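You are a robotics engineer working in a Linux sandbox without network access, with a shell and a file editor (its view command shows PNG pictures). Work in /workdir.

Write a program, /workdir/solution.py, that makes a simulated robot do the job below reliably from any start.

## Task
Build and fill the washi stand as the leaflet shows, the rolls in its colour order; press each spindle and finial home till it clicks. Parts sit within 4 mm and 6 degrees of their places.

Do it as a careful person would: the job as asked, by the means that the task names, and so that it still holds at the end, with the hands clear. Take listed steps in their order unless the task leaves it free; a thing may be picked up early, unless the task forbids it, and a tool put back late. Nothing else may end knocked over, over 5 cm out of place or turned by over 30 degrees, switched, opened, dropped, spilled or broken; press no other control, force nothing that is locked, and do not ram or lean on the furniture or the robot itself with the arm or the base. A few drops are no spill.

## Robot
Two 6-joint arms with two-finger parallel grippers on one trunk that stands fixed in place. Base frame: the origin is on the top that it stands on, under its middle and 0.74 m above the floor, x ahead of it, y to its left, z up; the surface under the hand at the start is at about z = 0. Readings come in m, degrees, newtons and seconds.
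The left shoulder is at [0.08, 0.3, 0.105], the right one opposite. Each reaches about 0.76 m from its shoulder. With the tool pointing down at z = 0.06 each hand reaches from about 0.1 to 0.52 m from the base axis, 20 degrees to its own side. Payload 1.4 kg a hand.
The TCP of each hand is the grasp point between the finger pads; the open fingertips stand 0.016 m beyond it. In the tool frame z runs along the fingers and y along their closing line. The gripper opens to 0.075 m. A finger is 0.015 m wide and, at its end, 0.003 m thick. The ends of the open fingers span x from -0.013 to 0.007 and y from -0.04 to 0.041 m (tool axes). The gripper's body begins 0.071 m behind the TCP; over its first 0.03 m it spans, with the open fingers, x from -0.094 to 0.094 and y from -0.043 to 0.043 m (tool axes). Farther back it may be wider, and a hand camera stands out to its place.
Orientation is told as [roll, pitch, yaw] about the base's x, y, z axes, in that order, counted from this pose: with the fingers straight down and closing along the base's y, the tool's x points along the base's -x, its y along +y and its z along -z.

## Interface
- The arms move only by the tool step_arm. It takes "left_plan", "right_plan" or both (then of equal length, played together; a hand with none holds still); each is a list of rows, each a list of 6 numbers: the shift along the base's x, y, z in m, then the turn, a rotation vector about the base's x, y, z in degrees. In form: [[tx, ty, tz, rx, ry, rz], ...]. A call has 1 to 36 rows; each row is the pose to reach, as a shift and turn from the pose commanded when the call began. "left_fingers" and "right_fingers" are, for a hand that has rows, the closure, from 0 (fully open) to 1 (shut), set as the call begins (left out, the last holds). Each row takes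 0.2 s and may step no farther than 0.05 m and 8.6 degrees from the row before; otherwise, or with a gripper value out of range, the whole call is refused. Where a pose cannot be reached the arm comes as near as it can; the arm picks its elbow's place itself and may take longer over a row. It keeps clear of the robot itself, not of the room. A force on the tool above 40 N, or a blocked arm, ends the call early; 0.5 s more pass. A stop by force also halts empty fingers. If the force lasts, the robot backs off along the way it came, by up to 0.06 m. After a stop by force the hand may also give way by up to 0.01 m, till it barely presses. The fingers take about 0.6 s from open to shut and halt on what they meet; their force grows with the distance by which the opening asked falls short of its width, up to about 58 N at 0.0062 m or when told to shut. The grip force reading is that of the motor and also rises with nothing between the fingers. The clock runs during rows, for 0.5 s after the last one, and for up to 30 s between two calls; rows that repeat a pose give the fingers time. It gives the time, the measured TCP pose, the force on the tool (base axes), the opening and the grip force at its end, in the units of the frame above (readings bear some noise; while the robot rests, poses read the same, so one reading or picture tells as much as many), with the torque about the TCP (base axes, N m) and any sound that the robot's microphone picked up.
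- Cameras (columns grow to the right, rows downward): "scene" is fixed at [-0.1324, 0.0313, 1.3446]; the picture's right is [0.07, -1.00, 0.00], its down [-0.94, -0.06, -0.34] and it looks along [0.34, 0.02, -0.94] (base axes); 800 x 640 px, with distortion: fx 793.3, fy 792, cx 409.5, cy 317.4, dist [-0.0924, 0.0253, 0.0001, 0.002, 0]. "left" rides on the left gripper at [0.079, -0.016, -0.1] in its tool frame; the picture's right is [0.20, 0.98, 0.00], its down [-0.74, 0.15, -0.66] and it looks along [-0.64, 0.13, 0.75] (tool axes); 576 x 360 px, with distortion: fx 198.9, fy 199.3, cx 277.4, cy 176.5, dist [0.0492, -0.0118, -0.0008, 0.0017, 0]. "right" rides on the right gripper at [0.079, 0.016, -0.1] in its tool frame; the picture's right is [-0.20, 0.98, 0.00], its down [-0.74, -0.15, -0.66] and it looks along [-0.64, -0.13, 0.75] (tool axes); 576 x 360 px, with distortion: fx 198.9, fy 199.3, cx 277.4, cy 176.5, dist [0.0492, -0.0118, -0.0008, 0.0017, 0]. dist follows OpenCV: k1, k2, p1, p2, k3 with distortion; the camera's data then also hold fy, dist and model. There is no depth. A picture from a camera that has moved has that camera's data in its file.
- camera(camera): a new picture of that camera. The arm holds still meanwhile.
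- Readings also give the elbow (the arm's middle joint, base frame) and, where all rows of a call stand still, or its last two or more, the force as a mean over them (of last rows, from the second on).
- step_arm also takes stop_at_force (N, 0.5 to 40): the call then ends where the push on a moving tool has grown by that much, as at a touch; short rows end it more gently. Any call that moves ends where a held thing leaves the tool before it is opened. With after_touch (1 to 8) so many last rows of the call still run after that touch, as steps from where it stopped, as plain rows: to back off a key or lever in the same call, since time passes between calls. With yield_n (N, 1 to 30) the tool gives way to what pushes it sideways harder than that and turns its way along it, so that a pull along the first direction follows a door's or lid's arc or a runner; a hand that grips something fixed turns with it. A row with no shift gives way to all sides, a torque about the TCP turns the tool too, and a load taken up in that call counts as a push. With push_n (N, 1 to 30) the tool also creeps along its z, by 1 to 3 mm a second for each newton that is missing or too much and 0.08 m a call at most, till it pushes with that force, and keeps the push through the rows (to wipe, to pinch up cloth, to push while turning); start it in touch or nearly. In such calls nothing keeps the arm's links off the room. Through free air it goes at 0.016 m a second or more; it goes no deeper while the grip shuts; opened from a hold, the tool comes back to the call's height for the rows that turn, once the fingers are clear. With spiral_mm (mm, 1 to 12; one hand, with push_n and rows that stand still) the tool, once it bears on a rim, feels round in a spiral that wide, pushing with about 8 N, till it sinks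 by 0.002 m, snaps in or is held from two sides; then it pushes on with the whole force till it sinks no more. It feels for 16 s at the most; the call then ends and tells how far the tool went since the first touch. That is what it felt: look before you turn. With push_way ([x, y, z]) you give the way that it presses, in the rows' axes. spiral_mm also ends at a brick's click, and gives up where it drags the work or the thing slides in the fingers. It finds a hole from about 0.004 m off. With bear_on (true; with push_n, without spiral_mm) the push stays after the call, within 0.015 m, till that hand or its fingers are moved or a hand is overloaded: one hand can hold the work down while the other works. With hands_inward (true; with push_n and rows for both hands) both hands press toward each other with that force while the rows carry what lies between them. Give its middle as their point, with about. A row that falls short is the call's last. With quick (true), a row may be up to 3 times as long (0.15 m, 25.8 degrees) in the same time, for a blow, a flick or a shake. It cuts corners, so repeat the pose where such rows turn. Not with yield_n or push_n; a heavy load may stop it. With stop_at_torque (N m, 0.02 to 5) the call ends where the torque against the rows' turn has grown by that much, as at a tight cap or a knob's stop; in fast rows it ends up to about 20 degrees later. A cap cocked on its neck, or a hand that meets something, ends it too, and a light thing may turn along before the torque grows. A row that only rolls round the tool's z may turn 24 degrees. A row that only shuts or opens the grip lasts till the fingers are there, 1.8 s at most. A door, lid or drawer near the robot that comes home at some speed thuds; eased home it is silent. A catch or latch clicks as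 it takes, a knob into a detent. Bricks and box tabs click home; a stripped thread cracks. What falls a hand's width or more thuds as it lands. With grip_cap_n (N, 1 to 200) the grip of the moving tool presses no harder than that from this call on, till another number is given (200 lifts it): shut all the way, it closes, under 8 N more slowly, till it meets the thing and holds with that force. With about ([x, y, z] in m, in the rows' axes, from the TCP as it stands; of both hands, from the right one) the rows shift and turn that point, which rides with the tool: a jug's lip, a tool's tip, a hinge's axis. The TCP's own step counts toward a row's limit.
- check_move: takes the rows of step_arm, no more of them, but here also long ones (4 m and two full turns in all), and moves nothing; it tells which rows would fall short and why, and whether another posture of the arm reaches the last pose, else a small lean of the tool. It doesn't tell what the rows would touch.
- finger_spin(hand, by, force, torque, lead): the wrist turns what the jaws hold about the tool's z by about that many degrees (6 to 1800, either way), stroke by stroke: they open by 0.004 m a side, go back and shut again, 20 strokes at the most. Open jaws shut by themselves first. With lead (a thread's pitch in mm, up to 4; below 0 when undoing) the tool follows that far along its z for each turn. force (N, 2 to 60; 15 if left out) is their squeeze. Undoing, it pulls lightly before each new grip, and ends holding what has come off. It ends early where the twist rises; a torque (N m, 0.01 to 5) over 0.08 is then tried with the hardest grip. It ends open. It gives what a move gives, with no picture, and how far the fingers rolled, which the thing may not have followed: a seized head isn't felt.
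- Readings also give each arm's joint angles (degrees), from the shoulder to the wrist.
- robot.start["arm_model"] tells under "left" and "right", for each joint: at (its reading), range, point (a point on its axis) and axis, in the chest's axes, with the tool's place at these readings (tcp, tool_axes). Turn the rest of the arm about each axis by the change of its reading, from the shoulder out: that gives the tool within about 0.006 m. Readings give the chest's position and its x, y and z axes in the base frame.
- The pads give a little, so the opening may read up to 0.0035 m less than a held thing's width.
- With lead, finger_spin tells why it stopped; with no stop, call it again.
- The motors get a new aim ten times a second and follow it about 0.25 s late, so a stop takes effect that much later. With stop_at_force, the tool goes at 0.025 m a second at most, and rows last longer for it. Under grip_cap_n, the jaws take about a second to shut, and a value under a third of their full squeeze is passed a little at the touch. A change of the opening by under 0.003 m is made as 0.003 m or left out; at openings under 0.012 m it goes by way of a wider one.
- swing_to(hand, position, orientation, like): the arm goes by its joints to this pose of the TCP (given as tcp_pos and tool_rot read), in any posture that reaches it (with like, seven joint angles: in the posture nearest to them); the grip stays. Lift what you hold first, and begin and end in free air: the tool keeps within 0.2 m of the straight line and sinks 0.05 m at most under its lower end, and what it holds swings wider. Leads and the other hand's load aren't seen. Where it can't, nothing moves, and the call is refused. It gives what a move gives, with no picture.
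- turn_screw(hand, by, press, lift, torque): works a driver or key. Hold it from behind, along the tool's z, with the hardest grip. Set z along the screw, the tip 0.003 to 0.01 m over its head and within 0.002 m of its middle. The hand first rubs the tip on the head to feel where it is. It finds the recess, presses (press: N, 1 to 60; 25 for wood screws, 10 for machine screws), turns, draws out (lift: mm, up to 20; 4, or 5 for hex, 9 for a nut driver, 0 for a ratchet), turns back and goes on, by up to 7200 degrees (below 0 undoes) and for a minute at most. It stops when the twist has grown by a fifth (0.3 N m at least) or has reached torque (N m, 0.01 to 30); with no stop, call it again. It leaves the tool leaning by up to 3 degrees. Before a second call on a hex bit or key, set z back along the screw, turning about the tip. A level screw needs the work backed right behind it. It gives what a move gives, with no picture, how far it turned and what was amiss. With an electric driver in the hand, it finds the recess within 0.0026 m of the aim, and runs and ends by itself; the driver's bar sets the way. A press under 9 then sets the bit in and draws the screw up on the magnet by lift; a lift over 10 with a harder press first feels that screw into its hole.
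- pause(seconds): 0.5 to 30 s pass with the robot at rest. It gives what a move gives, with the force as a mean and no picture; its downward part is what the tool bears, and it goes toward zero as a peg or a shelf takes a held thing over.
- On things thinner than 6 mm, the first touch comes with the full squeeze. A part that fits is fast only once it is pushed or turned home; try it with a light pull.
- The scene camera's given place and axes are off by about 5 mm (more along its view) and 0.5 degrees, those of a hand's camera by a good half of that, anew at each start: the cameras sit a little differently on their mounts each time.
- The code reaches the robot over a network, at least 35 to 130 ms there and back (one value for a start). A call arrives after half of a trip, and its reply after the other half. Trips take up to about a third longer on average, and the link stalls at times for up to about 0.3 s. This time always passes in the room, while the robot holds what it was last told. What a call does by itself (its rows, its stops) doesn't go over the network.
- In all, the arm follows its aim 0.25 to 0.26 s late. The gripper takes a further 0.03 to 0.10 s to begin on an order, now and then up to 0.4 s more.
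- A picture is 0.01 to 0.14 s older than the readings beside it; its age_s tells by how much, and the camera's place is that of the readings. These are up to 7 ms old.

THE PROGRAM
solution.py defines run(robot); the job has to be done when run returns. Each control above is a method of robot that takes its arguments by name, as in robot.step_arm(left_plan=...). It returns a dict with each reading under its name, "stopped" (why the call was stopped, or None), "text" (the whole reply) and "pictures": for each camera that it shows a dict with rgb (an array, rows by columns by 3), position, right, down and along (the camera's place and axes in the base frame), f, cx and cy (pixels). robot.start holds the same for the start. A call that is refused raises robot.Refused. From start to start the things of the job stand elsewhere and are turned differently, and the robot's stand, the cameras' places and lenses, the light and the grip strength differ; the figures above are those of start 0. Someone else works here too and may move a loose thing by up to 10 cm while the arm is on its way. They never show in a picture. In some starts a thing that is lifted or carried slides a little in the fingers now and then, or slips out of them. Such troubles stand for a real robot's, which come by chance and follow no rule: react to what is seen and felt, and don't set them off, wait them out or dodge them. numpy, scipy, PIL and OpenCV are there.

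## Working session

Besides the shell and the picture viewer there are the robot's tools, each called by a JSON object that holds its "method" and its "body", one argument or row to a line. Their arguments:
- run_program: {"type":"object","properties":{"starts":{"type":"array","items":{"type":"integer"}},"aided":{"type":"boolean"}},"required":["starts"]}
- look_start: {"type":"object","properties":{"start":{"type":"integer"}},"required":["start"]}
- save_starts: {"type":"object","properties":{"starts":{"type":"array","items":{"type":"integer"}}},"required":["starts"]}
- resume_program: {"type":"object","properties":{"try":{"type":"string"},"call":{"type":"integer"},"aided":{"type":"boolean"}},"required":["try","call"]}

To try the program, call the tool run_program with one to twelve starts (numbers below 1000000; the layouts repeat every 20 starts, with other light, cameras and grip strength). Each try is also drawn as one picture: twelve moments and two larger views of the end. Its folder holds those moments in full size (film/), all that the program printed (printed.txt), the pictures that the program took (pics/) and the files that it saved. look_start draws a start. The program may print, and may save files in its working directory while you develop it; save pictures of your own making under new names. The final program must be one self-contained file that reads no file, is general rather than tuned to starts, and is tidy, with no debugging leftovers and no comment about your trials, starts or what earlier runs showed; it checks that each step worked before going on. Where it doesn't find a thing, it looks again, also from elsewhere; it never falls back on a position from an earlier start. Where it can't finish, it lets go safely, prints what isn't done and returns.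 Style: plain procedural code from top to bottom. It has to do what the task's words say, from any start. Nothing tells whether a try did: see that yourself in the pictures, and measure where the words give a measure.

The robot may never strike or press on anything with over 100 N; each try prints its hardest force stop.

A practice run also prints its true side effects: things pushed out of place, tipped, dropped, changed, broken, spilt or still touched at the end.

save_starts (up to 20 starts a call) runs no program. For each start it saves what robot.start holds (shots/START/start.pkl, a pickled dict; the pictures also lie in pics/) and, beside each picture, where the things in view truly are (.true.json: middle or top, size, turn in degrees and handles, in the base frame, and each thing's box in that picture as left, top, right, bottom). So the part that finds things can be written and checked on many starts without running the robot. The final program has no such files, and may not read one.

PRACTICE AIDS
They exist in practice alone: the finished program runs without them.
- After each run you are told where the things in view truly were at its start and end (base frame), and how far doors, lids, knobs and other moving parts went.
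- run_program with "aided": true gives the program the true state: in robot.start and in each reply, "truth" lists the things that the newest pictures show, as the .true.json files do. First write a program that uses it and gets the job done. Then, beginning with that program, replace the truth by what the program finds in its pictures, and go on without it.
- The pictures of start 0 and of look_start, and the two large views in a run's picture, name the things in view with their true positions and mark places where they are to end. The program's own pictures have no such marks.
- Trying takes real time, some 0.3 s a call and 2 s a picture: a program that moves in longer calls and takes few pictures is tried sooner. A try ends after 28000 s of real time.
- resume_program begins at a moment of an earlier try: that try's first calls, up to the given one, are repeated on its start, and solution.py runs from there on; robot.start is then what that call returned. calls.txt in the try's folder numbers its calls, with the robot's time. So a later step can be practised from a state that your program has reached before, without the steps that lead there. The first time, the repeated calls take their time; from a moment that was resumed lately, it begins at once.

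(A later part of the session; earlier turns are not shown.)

View /tmp/v.png

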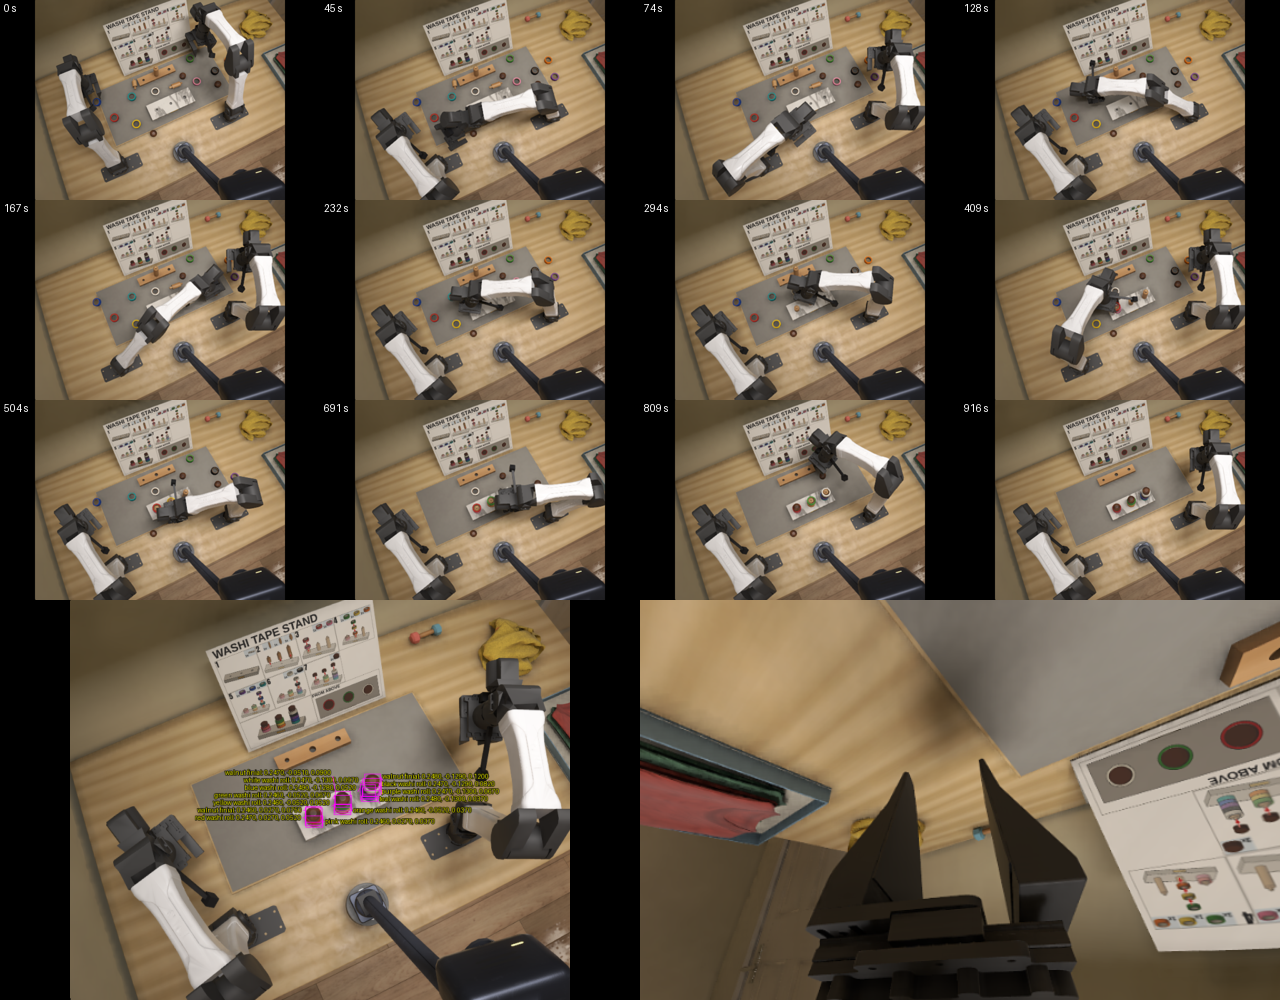

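{"method": "run_program", "body": {
  "starts": [230,231,232,233,234,235,236,237,238,239]
}}

```text
start 230: the program ran to its end; ended at 930 s after 584 calls; force stops 0; side effects: none; picture: runs/044_start230/film.png
truly, at the start (base frame, m): pink washi roll middle [0.322, -0.213, 0.015], turned -126.0 degrees; red washi roll middle [0.176, 0.198, 0.015], turned 87.0 degrees; orange washi roll middle [0.099, -0.126, 0.008], turned 89.0 degrees; yellow washi roll middle [0.328, 0.354, 0.012], turned 11.0 degrees; green washi roll middle [0.388, -0.131, 0.015], turned 10.0 degrees; teal washi roll middle [0.424, 0.204, 0.015], turned -163.0 degrees; blue washi roll middle [0.238, 0.348, 0.013], turned -96.0 degrees; purple washi roll middle [0.197, -0.349, 0.012], turned 29.0 degrees; black washi roll middle [0.23, -0.258, 0.015], turned -3.0 degrees; white washi roll middle [0.363, 0.115, 0.015], turned -166.0 degrees; short beech spindle middle [0.441, -0.153, 0.02], turned 178.0 degrees; medium beech spindle middle [0.393, -0.203, 0.02], turned -179.0 degrees; walnut finial middle [0.348, -0.333, 0.019], turned 19.0 degrees; tall beech spindle middle [0.425, 0.0, 0.06], turned 90.0 degrees; walnut finial middle [0.333, -0.068, 0.019], turned 103.0 degrees; rattle middle [0.635, -0.47, 0.016], turned -90.0 degrees
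truly, at the end (base frame, m): pink washi roll middle [0.245, 0.077, 0.037], turned 135.0 degrees; red washi roll middle [0.246, 0.078, 0.052], turned 168.0 degrees; orange washi roll middle [0.246, 0.001, 0.037], turned -101.0 degrees; yellow washi roll middle [0.246, 0.001, 0.052], turned 30.0 degrees; green washi roll middle [0.244, -0.001, 0.067], turned -100.0 degrees; teal washi roll middle [0.246, -0.077, 0.037], turned 119.0 degrees; blue washi roll middle [0.245, -0.077, 0.052], turned 123.0 degrees; purple washi roll middle [0.246, -0.077, 0.067], turned 160.0 degrees; black washi roll middle [0.244, -0.079, 0.082], turned -93.0 degrees; white washi roll middle [0.245, -0.078, 0.097], turned 64.0 degrees; short beech spindle middle [0.246, 0.078, 0.044], turned 177.0 degrees; walnut finial middle [0.245, -0.078, 0.12], turned -167.0 degrees; walnut finial middle [0.245, 0.0, 0.09], turned 95.0 degrees; walnut finial middle [0.246, 0.078, 0.075], turned 128.0 degrees; marble base middle [0.245, 0.0, 0.018], turned -90.0 degrees; tape project board middle [0.32, 0.0, 0.012], turned -90.0 degrees
teal: it is not where it was
finial 3: it is not where it was
The stand is built and filled.

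start 231: the program ran to its end; ended at 1015 s after 642 calls; force stops 0; side effects: none; picture: runs/044_start231/film.png
truly, at the start (base frame, m): pink washi roll middle [0.382, -0.214, 0.015], turned -153.0 degrees; red washi roll middle [0.365, 0.163, 0.015], turned -22.0 degrees; orange washi roll middle [0.248, -0.321, 0.015], turned 118.0 degrees; yellow washi roll middle [0.227, 0.168, 0.015], turned -16.0 degrees; green washi roll middle [0.371, -0.352, 0.015], turned 8.0 degrees; teal washi roll middle [0.484, 0.067, 0.015], turned 22.0 degrees; blue washi roll middle [0.23, 0.059, 0.015], turned -6.0 degrees; purple washi roll middle [0.423, -0.527, 0.008], turned -24.0 degrees; black washi roll middle [0.262, -0.487, 0.015], turned -100.0 degrees; white washi roll middle [0.378, 0.04, 0.015], turned -63.0 degrees; short beech spindle middle [0.445, -0.323, 0.02], turned -72.0 degrees; walnut finial middle [0.431, 0.189, 0.019], turned 119.0 degrees; medium beech spindle middle [0.429, -0.034, 0.02], turned -176.0 degrees; walnut finial middle [0.371, -0.449, 0.019], turned 175.0 degrees; tall beech spindle middle [0.475, -0.15, 0.06], turned 90.0 degrees; walnut finial middle [0.479, -0.021, 0.019], turned -41.0 degrees
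truly, at the end (base frame, m): pink washi roll middle [0.294, -0.073, 0.037], turned 89.0 degrees; red washi roll middle [0.295, -0.072, 0.052], turned -62.0 degrees; orange washi roll middle [0.295, -0.152, 0.037], turned -10.0 degrees; yellow washi roll middle [0.294, -0.15, 0.052], turned -180.0 degrees; green washi roll middle [0.294, -0.151, 0.067], turned 38.0 degrees; teal washi roll middle [0.295, -0.23, 0.037], turned -28.0 degrees; blue washi roll middle [0.294, -0.228, 0.052], turned 73.0 degrees; purple washi roll middle [0.296, -0.228, 0.067], turned 8.0 degrees; black washi roll middle [0.296, -0.227, 0.082], turned 81.0 degrees; white washi roll middle [0.295, -0.228, 0.097], turned 28.0 degrees; short beech spindle middle [0.295, -0.072, 0.044], turned -159.0 degrees; walnut finial middle [0.295, -0.072, 0.075], turned -140.0 degrees; medium beech spindle middle [0.295, -0.15, 0.051], turned 47.0 degrees; walnut finial middle [0.295, -0.228, 0.12], turned -16.0 degrees; tall beech spindle middle [0.295, -0.228, 0.066], turned 70.0 degrees; walnut finial middle [0.295, -0.15, 0.09], turned -42.0 degrees
The stand is built and filled.

start 232: the program ran to its end; ended at 855 s after 591 calls; force stops 0; side effects: none; picture: runs/044_start232/film.png
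truly, at the start (base frame, m): pink washi roll middle [0.384, -0.072, 0.015], turned -45.0 degrees; red washi roll middle [0.356, 0.3, 0.012], turned 2.0 degrees; orange washi roll middle [0.404, -0.395, 0.013], turned 69.0 degrees; yellow washi roll middle [0.242, 0.123, 0.015], turned -44.0 degrees; green washi roll middle [0.393, -0.222, 0.015], turned 137.0 degrees; teal washi roll middle [0.469, 0.128, 0.015], turned 15.0 degrees; blue washi roll middle [0.242, 0.282, 0.015], turned 84.0 degrees; purple washi roll middle [0.046, -0.151, 0.008], turned -78.0 degrees; black washi roll middle [0.205, -0.352, 0.013], turned 12.0 degrees; white washi roll middle [0.418, 0.034, 0.015], turned -47.0 degrees; short beech spindle middle [0.376, 0.129, 0.02], turned 154.0 degrees; walnut finial middle [0.377, 0.222, 0.019], turned 144.0 degrees; medium beech spindle middle [0.443, -0.168, 0.02], turned -164.0 degrees; walnut finial middle [0.312, -0.398, 0.016], turned 20.0 degrees; tall beech spindle middle [0.475, -0.05, 0.06], turned 90.0 degrees; walnut finial middle [0.506, -0.204, 0.019], turned -127.0 degrees
truly, at the end (base frame, m): pink washi roll middle [0.295, 0.027, 0.037], turned -162.0 degrees; red washi roll middle [0.296, 0.029, 0.052], turned 41.0 degrees; orange washi roll middle [0.294, -0.051, 0.037], turned 155.0 degrees; yellow washi roll middle [0.296, -0.051, 0.052], turned -65.0 degrees; green washi roll middle [0.295, -0.051, 0.067], turned 180.0 degrees; teal washi roll middle [0.295, -0.126, 0.037], turned -28.0 degrees; blue washi roll middle [0.295, -0.126, 0.052], turned -30.0 degrees; purple washi roll middle [0.294, -0.128, 0.067], turned 160.0 degrees; black washi roll middle [0.294, -0.128, 0.082], turned 5.0 degrees; white washi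 roll middle [0.295, -0.126, 0.097], turned -28.0 degrees; walnut finial middle [0.296, 0.028, 0.075], turned 96.0 degrees; medium beech spindle middle [0.295, -0.05, 0.051], turned -164.0 degrees; walnut finial middle [0.295, -0.128, 0.12], turned 89.0 degrees; tall beech spindle middle [0.295, -0.128, 0.066], turned 132.0 degrees; walnut finial middle [0.295, -0.05, 0.09], turned -92.0 degrees; marble base middle [0.295, -0.05, 0.018], turned -90.0 degrees
purple: it has slid to the fingertips
white: it has slid to the fingertips
The stand is built and filled.

start 233: the program ran to its end; ended at 922 s after 584 calls; force stops 0; side effects: none; picture: runs/044_start233/film.png
truly, at the start (base frame, m): pink washi roll middle [0.329, -0.202, 0.015], turned 126.0 degrees; red washi roll middle [0.471, 0.228, 0.015], turned -105.0 degrees; orange washi roll middle [0.339, -0.47, 0.008], turned 28.0 degrees; yellow washi roll middle [0.148, 0.155, 0.012], turned 65.0 degrees; green washi roll middle [0.421, -0.227, 0.015], turned 111.0 degrees; teal washi roll middle [0.347, -0.014, 0.015], turned -121.0 degrees; blue washi roll middle [0.147, 0.243, 0.012], turned 122.0 degrees; purple washi roll middle [0.193, -0.357, 0.015], turned -103.0 degrees; black washi roll middle [0.265, -0.41, 0.011], turned 92.0 degrees; white washi roll middle [0.324, -0.117, 0.015], turned 170.0 degrees; short beech spindle middle [0.439, 0.096, 0.02], turned 155.0 degrees; walnut finial middle [0.238, 0.279, 0.019], turned -95.0 degrees; medium beech spindle middle [0.472, 0.038, 0.02], turned -25.0 degrees; walnut finial middle [0.154, -0.224, 0.017], turned 115.0 degrees; tall beech spindle middle [0.425, -0.05, 0.06], turned 90.0 degrees; walnut finial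 middle [0.375, 0.06, 0.019], turned 148.0 degrees
truly, at the end (base frame, m): pink washi roll middle [0.245, 0.027, 0.037], turned 158.0 degrees; red washi roll middle [0.246, 0.028, 0.052], turned 56.0 degrees; orange washi roll middle [0.244, -0.05, 0.037], turned 128.0 degrees; yellow washi roll middle [0.246, -0.051, 0.052], turned -113.0 degrees; green washi roll middle [0.244, -0.051, 0.067], turned 143.0 degrees; teal washi roll middle [0.245, -0.129, 0.037], turned 111.0 degrees; blue washi roll middle [0.244, -0.129, 0.052], turned 60.0 degrees; purple washi roll middle [0.246, -0.128, 0.067], turned -11.0 degrees; black washi roll middle [0.245, -0.129, 0.082], turned 172.0 degrees; white washi roll middle [0.244, -0.129, 0.097], turned 31.0 degrees; walnut finial middle [0.245, -0.128, 0.12], turned -155.0 degrees; walnut finial middle [0.245, -0.05, 0.09], turned -75.0 degrees; walnut finial middle [0.245, 0.028, 0.075], turned -59.0 degrees; marble base middle [0.245, -0.05, 0.018], turned -90.0 degrees; tape project board middle [0.32, -0.05, 0.012], turned -90.0 degrees; folded red t-shirt middle [0.15, -0.787, 0.035], turned -89.0 degrees
orange: it is not where it was
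The stand is built and filled.

start 234: the program ran to its end; ended at 968 s after 655 calls; force stops 0; side effects: none; picture: runs/044_start234/film.png
truly, at the start (base frame, m): pink washi roll middle [0.364, -0.224, 0.015], turned 53.0 degrees; red washi roll middle [0.383, 0.331, 0.015], turned -51.0 degrees; orange washi roll middle [0.198, -0.142, 0.012], turned -104.0 degrees; yellow washi roll middle [0.196, -0.003, 0.012], turned -71.0 degrees; green washi roll middle [0.488, -0.149, 0.015], turned -173.0 degrees; teal washi roll middle [0.405, 0.061, 0.015], turned 86.0 degrees; blue washi roll middle [0.516, 0.296, 0.015], turned -108.0 degrees; purple washi roll middle [0.313, -0.352, 0.012], turned -155.0 degrees; black washi roll middle [0.443, -0.359, 0.011], turned -54.0 degrees; white washi roll middle [0.445, 0.153, 0.015], turned 167.0 degrees; short beech spindle middle [0.515, 0.172, 0.02], turned -173.0 degrees; walnut finial middle [0.259, 0.358, 0.012], turned -28.0 degrees; medium beech spindle middle [0.495, -0.222, 0.02], turned -164.0 degrees; walnut finial middle [0.45, -0.285, 0.019], turned 90.0 degrees; tall beech spindle middle [0.475, 0.0, 0.06], turned 90.0 degrees; walnut finial middle [0.398, -0.1, 0.019], turned -107.0 degrees
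truly, at the end (base frame, m): pink washi roll middle [0.294, 0.077, 0.037], turned -47.0 degrees; red washi roll middle [0.295, 0.078, 0.052], turned 157.0 degrees; orange washi roll middle [0.295, 0.002, 0.037], turned -64.0 degrees; yellow washi roll middle [0.297, 0.0, 0.052], turned -132.0 degrees; green washi roll middle [0.294, 0.0, 0.067], turned 86.0 degrees; teal washi roll middle [0.294, -0.077, 0.037], turned -173.0 degrees; blue washi roll middle [0.295, -0.077, 0.052], turned -108.0 degrees; purple washi roll middle [0.294, -0.079, 0.067], turned 175.0 degrees; black washi roll middle [0.295, -0.076, 0.082], turned 74.0 degrees; white washi roll middle [0.295, -0.077, 0.097], turned 137.0 degrees; walnut finial middle [0.295, -0.078, 0.12], turned 27.0 degrees; walnut finial middle [0.295, 0.0, 0.09], turned -84.0 degrees; tall beech spindle middle [0.295, -0.078, 0.066], turned 66.0 degrees; walnut finial middle [0.295, 0.078, 0.075], turned -77.0 degrees; marble base middle [0.295, 0.0, 0.018], turned -90.0 degrees; folded red t-shirt middle [0.2, -0.737, 0.035], turned -89.0 degrees
short: it is not where it was
finial 3: it has slid to the fingertips
finial 3: it slipped from the fingers
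The stand is built and filled.

start 235: the program ran to its end; ended at 891 s after 568 calls; force stops 0; side effects: none; picture: runs/044_start235/film.png
truly, at the start (base frame, m): pink washi roll middle [0.427, -0.06, 0.015], turned -93.0 degrees; red washi roll middle [0.351, 0.442, 0.015], turned 14.0 degrees; orange washi roll middle [0.258, -0.172, 0.015], turned -111.0 degrees; yellow washi roll middle [0.236, 0.431, 0.015], turned 112.0 degrees; green washi roll middle [0.469, 0.005, 0.015], turned 44.0 degrees; teal washi roll middle [0.418, 0.314, 0.015], turned -95.0 degrees; blue washi roll middle [0.223, 0.33, 0.015], turned -3.0 degrees; purple washi roll middle [0.061, -0.112, 0.008], turned 164.0 degrees; black washi roll middle [0.11, 0.028, 0.008], turned -69.0 degrees; white washi roll middle [0.501, 0.284, 0.015], turned -180.0 degrees; short beech spindle middle [0.437, 0.095, 0.02], turned 178.0 degrees; walnut finial middle [0.417, 0.501, 0.016], turned -160.0 degrees; medium beech spindle middle [0.408, 0.17, 0.02], turned -159.0 degrees; walnut finial middle [0.349, -0.232, 0.012], turned -118.0 degrees; tall beech spindle middle [0.475, 0.15, 0.06], turned 90.0 degrees; walnut finial middle [0.404, 0.246, 0.019], turned 150.0 degrees
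truly, at the end (base frame, m): pink washi roll middle [0.295, 0.229, 0.037], turned 167.0 degrees; red washi roll middle [0.296, 0.228, 0.052], turned 112.0 degrees; orange washi roll middle [0.297, 0.15, 0.037], turned -92.0 degrees; yellow washi roll middle [0.295, 0.149, 0.052], turned -99.0 degrees; green washi roll middle [0.294, 0.149, 0.067], turned 45.0 degrees; teal washi roll middle [0.294, 0.073, 0.037], turned -9.0 degrees; blue washi roll middle [0.295, 0.072, 0.052], turned -62.0 degrees; purple washi roll middle [0.297, 0.073, 0.067], turned -144.0 degrees; black washi roll middle [0.296, 0.073, 0.082], turned -23.0 degrees; white washi roll middle [0.296, 0.073, 0.097], turned -12.0 degrees; walnut finial middle [0.295, 0.15, 0.09], turned 130.0 degrees; walnut finial middle [0.295, 0.072, 0.12], turned -77.0 degrees; walnut finial middle [0.295, 0.228, 0.075], turned 152.0 degrees; folded red t-shirt middle [0.2, -0.587, 0.035], turned -89.0 degrees; folded green t-shirt middle [0.208, -0.586, 0.014], turned -91.0 degrees; keepsake box middle [0.165, -0.585, 0.015], turned -90.0 degrees
medium: it slipped from the fingers
white: it is not where it was
The stand is built and filled.

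start 236: the program ran to its end; ended at 1059 s after 676 calls; force stops 0; side effects: none; picture: runs/044_start236/film.png
truly, at the start (base frame, m): pink washi roll middle [0.364, -0.186, 0.015], turned -105.0 degrees; red washi roll middle [0.145, -0.042, 0.012], turned 133.0 degrees; orange washi roll middle [0.113, -0.19, 0.008], turned -66.0 degrees; yellow washi roll middle [0.152, 0.115, 0.013], turned 69.0 degrees; green washi roll middle [0.451, -0.294, 0.015], turned -77.0 degrees; teal washi roll middle [0.334, -0.028, 0.015], turned -26.0 degrees; blue washi roll middle [0.374, 0.257, 0.011], turned -58.0 degrees; purple washi roll middle [0.214, -0.424, 0.015], turned -78.0 degrees; black washi roll middle [0.036, -0.175, 0.008], turned -8.0 degrees; white washi roll middle [0.334, 0.107, 0.015], turned -163.0 degrees; short beech spindle middle [0.464, -0.062, 0.02], turned 180.0 degrees; walnut finial middle [0.448, 0.253, 0.015], turned -73.0 degrees; medium beech spindle middle [0.394, 0.089, 0.02], turned 171.0 degrees; walnut finial middle [0.292, -0.489, 0.012], turned -148.0 degrees; tall beech spindle middle [0.425, -0.1, 0.06], turned 90.0 degrees; walnut finial middle [0.357, 0.04, 0.019], turned 11.0 degrees
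truly, at the end (base frame, m): pink washi roll middle [0.244, -0.023, 0.037], turned 76.0 degrees; red washi roll middle [0.244, -0.023, 0.052], turned 75.0 degrees; orange washi roll middle [0.244, -0.099, 0.037], turned 65.0 degrees; yellow washi roll middle [0.244, -0.099, 0.052], turned 10.0 degrees; green washi roll middle [0.243, -0.101, 0.067], turned -175.0 degrees; teal washi roll middle [0.244, -0.178, 0.037], turned -66.0 degrees; blue washi roll middle [0.244, -0.177, 0.052], turned -59.0 degrees; purple washi roll middle [0.245, -0.178, 0.067], turned -30.0 degrees; black washi roll middle [0.244, -0.178, 0.082], turned -130.0 degrees; white washi roll middle [0.245, -0.178, 0.097], turned -71.0 degrees; walnut finial middle [0.245, -0.1, 0.09], turned -131.0 degrees; medium beech spindle middle [0.245, -0.1, 0.051], turned -167.0 degrees; walnut finial middle [0.245, -0.178, 0.12], turned -98.0 degrees; tall beech spindle middle [0.245, -0.178, 0.066], turned 91.0 degrees; walnut finial middle [0.244, -0.022, 0.075], turned 168.0 degrees; marble base middle [0.245, -0.1, 0.018], turned -90.0 degrees
short: it is not where it was
orange: it has slid to the fingertips
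The stand is built and filled.

start 237: the program ran to its end; ended at 746 s after 536 calls; force stops 0; side effects: none; picture: runs/044_start237/film.png
truly, at the start (base frame, m): pink washi roll middle [0.374, -0.235, 0.015], turned 87.0 degrees; red washi roll middle [0.258, 0.237, 0.015], turned -8.0 degrees; orange washi roll middle [0.203, -0.299, 0.013], turned 165.0 degrees; yellow washi roll middle [0.441, 0.254, 0.012], turned -32.0 degrees; green washi roll middle [0.461, -0.313, 0.015], turned -41.0 degrees; teal washi roll middle [0.493, 0.122, 0.015], turned 43.0 degrees; blue washi roll middle [0.205, 0.003, 0.013], turned 24.0 degrees; purple washi roll middle [0.441, -0.468, 0.008], turned -24.0 degrees; black washi roll middle [0.332, -0.363, 0.015], turned 169.0 degrees; white washi roll middle [0.345, 0.124, 0.015], turned -72.0 degrees; short beech spindle middle [0.363, 0.004, 0.02], turned 148.0 degrees; walnut finial middle [0.506, 0.213, 0.019], turned 118.0 degrees; medium beech spindle middle [0.417, -0.152, 0.02], turned -172.0 degrees; walnut finial middle [0.205, -0.389, 0.017], turned -84.0 degrees; tall beech spindle middle [0.475, -0.1, 0.06], turned 90.0 degrees; walnut finial middle [0.498, -0.248, 0.019], turned 168.0 degrees
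truly, at the end (base frame, m): pink washi roll middle [0.294, -0.023, 0.037], turned 116.0 degrees; red washi roll middle [0.294, -0.021, 0.052], turned 32.0 degrees; orange washi roll middle [0.294, -0.101, 0.037], turned -16.0 degrees; yellow washi roll middle [0.295, -0.1, 0.052], turned -14.0 degrees; green washi roll middle [0.296, -0.099, 0.067], turned 9.0 degrees; teal washi roll middle [0.294, -0.177, 0.037], turned -12.0 degrees; blue washi roll middle [0.294, -0.178, 0.052], turned 54.0 degrees; purple washi roll middle [0.295, -0.179, 0.067], turned 46.0 degrees; black washi roll middle [0.295, -0.178, 0.082], turned -142.0 degrees; white washi roll middle [0.296, -0.178, 0.097], turned -93.0 degrees; walnut finial middle [0.295, -0.022, 0.075], turned 78.0 degrees; medium beech spindle middle [0.295, -0.1, 0.051], turned 175.0 degrees; walnut finial middle [0.295, -0.178, 0.12], turned 44.0 degrees; tall beech spindle middle [0.295, -0.178, 0.066], turned 81.0 degrees; walnut finial middle [0.295, -0.1, 0.09], turned -163.0 degrees; marble base middle [0.295, -0.1, 0.018], turned -90.0 degrees
The stand is built and filled.

start 238: the program ran to its end; ended at 875 s after 563 calls; force stops 0; side effects: none; picture: runs/044_start238/film.png
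truly, at the start (base frame, m): pink washi roll middle [0.35, -0.13, 0.015], turned 164.0 degrees; red washi roll middle [0.538, 0.326, 0.013], turned 133.0 degrees; orange washi roll middle [0.121, -0.106, 0.008], turned -143.0 degrees; yellow washi roll middle [0.204, 0.024, 0.013], turned 92.0 degrees; green washi roll middle [0.474, -0.156, 0.015], turned 90.0 degrees; teal washi roll middle [0.428, 0.209, 0.015], turned -52.0 degrees; blue washi roll middle [0.319, 0.207, 0.015], turned -81.0 degrees; purple washi roll middle [0.172, -0.262, 0.008], turned 117.0 degrees; black washi roll middle [0.259, -0.288, 0.015], turned -58.0 degrees; white washi roll middle [0.391, -0.037, 0.015], turned -90.0 degrees; short beech spindle middle [0.518, 0.141, 0.02], turned -168.0 degrees; walnut finial middle [0.432, 0.312, 0.019], turned 17.0 degrees; medium beech spindle middle [0.448, -0.091, 0.02], turned -167.0 degrees; walnut finial middle [0.338, -0.317, 0.012], turned -78.0 degrees; tall beech spindle middle [0.475, 0.05, 0.06], turned 90.0 degrees; walnut finial middle [0.421, 0.11, 0.019], turned -61.0 degrees
truly, at the end (base frame, m): pink washi roll middle [0.295, 0.129, 0.037], turned 180.0 degrees; red washi roll middle [0.294, 0.128, 0.052], turned 156.0 degrees; orange washi roll middle [0.294, 0.051, 0.037], turned 36.0 degrees; yellow washi roll middle [0.295, 0.052, 0.052], turned 40.0 degrees; green washi roll middle [0.294, 0.049, 0.067], turned -10.0 degrees; teal washi roll middle [0.294, -0.027, 0.037], turned -102.0 degrees; blue washi roll middle [0.294, -0.027, 0.052], turned 13.0 degrees; purple washi roll middle [0.296, -0.028, 0.067], turned 78.0 degrees; black washi roll middle [0.294, -0.029, 0.082], turned 41.0 degrees; white washi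 roll middle [0.295, -0.027, 0.097], turned -89.0 degrees; walnut finial middle [0.295, 0.128, 0.075], turned 115.0 degrees; medium beech spindle middle [0.295, 0.05, 0.051], turned -173.0 degrees; walnut finial middle [0.295, 0.05, 0.09], turned -25.0 degrees; tall beech spindle middle [0.295, -0.028, 0.066], turned 81.0 degrees; walnut finial middle [0.295, -0.028, 0.12], turned -71.0 degrees; marble base middle [0.295, 0.05, 0.018], turned -90.0 degrees
The stand is built and filled.

start 239: the program ran to its end; ended at 899 s after 606 calls; force stops 0; side effects: none; picture: runs/044_start239/film.png
truly, at the start (base frame, m): pink washi roll middle [0.431, -0.209, 0.015], turned -141.0 degrees; red washi roll middle [0.343, 0.076, 0.015], turned -38.0 degrees; orange washi roll middle [0.311, -0.387, 0.015], turned 78.0 degrees; yellow washi roll middle [0.348, 0.195, 0.013], turned -175.0 degrees; green washi roll middle [0.46, -0.359, 0.015], turned -97.0 degrees; teal washi roll middle [0.411, -0.056, 0.015], turned -68.0 degrees; blue washi roll middle [0.279, 0.196, 0.013], turned 118.0 degrees; purple washi roll middle [0.419, -0.511, 0.011], turned -135.0 degrees; black washi roll middle [0.179, -0.321, 0.008], turned 135.0 degrees; white washi roll middle [0.468, 0.056, 0.015], turned -122.0 degrees; short beech spindle middle [0.52, -0.08, 0.02], turned 140.0 degrees; walnut finial middle [0.217, 0.135, 0.019], turned 84.0 degrees; medium beech spindle middle [0.493, -0.274, 0.02], turned -131.0 degrees; walnut finial middle [0.226, -0.504, 0.015], turned 11.0 degrees; tall beech spindle middle [0.475, -0.15, 0.06], turned 90.0 degrees; walnut finial middle [0.427, -0.119, 0.019], turned 153.0 degrees
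truly, at the end (base frame, m): pink washi roll middle [0.295, -0.073, 0.037], turned -80.0 degrees; red washi roll middle [0.293, -0.073, 0.052], turned -177.0 degrees; orange washi roll middle [0.294, -0.15, 0.037], turned -20.0 degrees; yellow washi roll middle [0.294, -0.149, 0.052], turned -146.0 degrees; green washi roll middle [0.294, -0.151, 0.067], turned 84.0 degrees; teal washi roll middle [0.296, -0.229, 0.037], turned 41.0 degrees; blue washi roll middle [0.295, -0.228, 0.052], turned 93.0 degrees; purple washi roll middle [0.296, -0.229, 0.067], turned 39.0 degrees; black washi roll middle [0.294, -0.228, 0.082], turned -25.0 degrees; white washi roll middle [0.296, -0.228, 0.097], turned -111.0 degrees; short beech spindle middle [0.295, -0.072, 0.044], turned 109.0 degrees; walnut finial middle [0.295, -0.15, 0.09], turned -85.0 degrees; medium beech spindle middle [0.295, -0.15, 0.051], turned 152.0 degrees; walnut finial middle [0.295, -0.072, 0.075], turned 109.0 degrees; tall beech spindle middle [0.295, -0.228, 0.066], turned 68.0 degrees; walnut finial middle [0.295, -0.228, 0.12], turned -142.0 degrees
The stand is built and filled.
```

```bash
cd /workdir; md5sum solution.py runs/043_start22*/solution.py runs/044_start23*/solution.py | cut -d' ' -f1 | sort | uniq -c; python3 dev/lint.py solution.py; cat runs/043_start22*/printed.txt runs/044_start23*/printed.txt | sed 's/^[a-z]*\( [0-9]\)\?: //' | sort | uniq -c; grep -H "slipped\|slid\|badly\|get down" runs/043_start22*/printed.txt runs/044_start23*/printed.txt
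```

```text
     21 56082534824a99787413a59785c7f59b
unused [] dups []
blank runs 0 lines 2118
     20 The stand is built and filled.
      5 it has slid to the fingertips
     10 it is not where it was
      1 it sits too badly in the fingers
      2 it slipped from the fingers
      1 the fingers do not get down round it
runs/043_start220/printed.txt:short: the fingers do not get down round it
runs/043_start220/printed.txt:finial 3: it has slid to the fingertips
runs/043_start223/printed.txt:blue: it sits too badly in the fingers
runs/044_start232/printed.txt:purple: it has slid to the fingertips
runs/044_start232/printed.txt:white: it has slid to the fingertips
runs/044_start234/printed.txt:finial 3: it has slid to the fingertips
runs/044_start234/printed.txt:finial 3: it slipped from the fingers
runs/044_start235/printed.txt:medium: it slipped from the fingers
runs/044_start236/printed.txt:orange: it has slid to the fingertips
```

```bash
cd /workdir && md5sum solution.py && wc -l solution.py && python3 -c "import ast;ast.parse(open('solution.py').read());print('parses')" && grep -nE "open\(|pickle|\.true\.json|\"truth\"|imwrite|imread|np\.load|np\.save" solution.py; echo "grep rc=$?"
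```

```text
56082534824a99787413a59785c7f59b  solution.py
2118 solution.py
parses
grep rc=1
```

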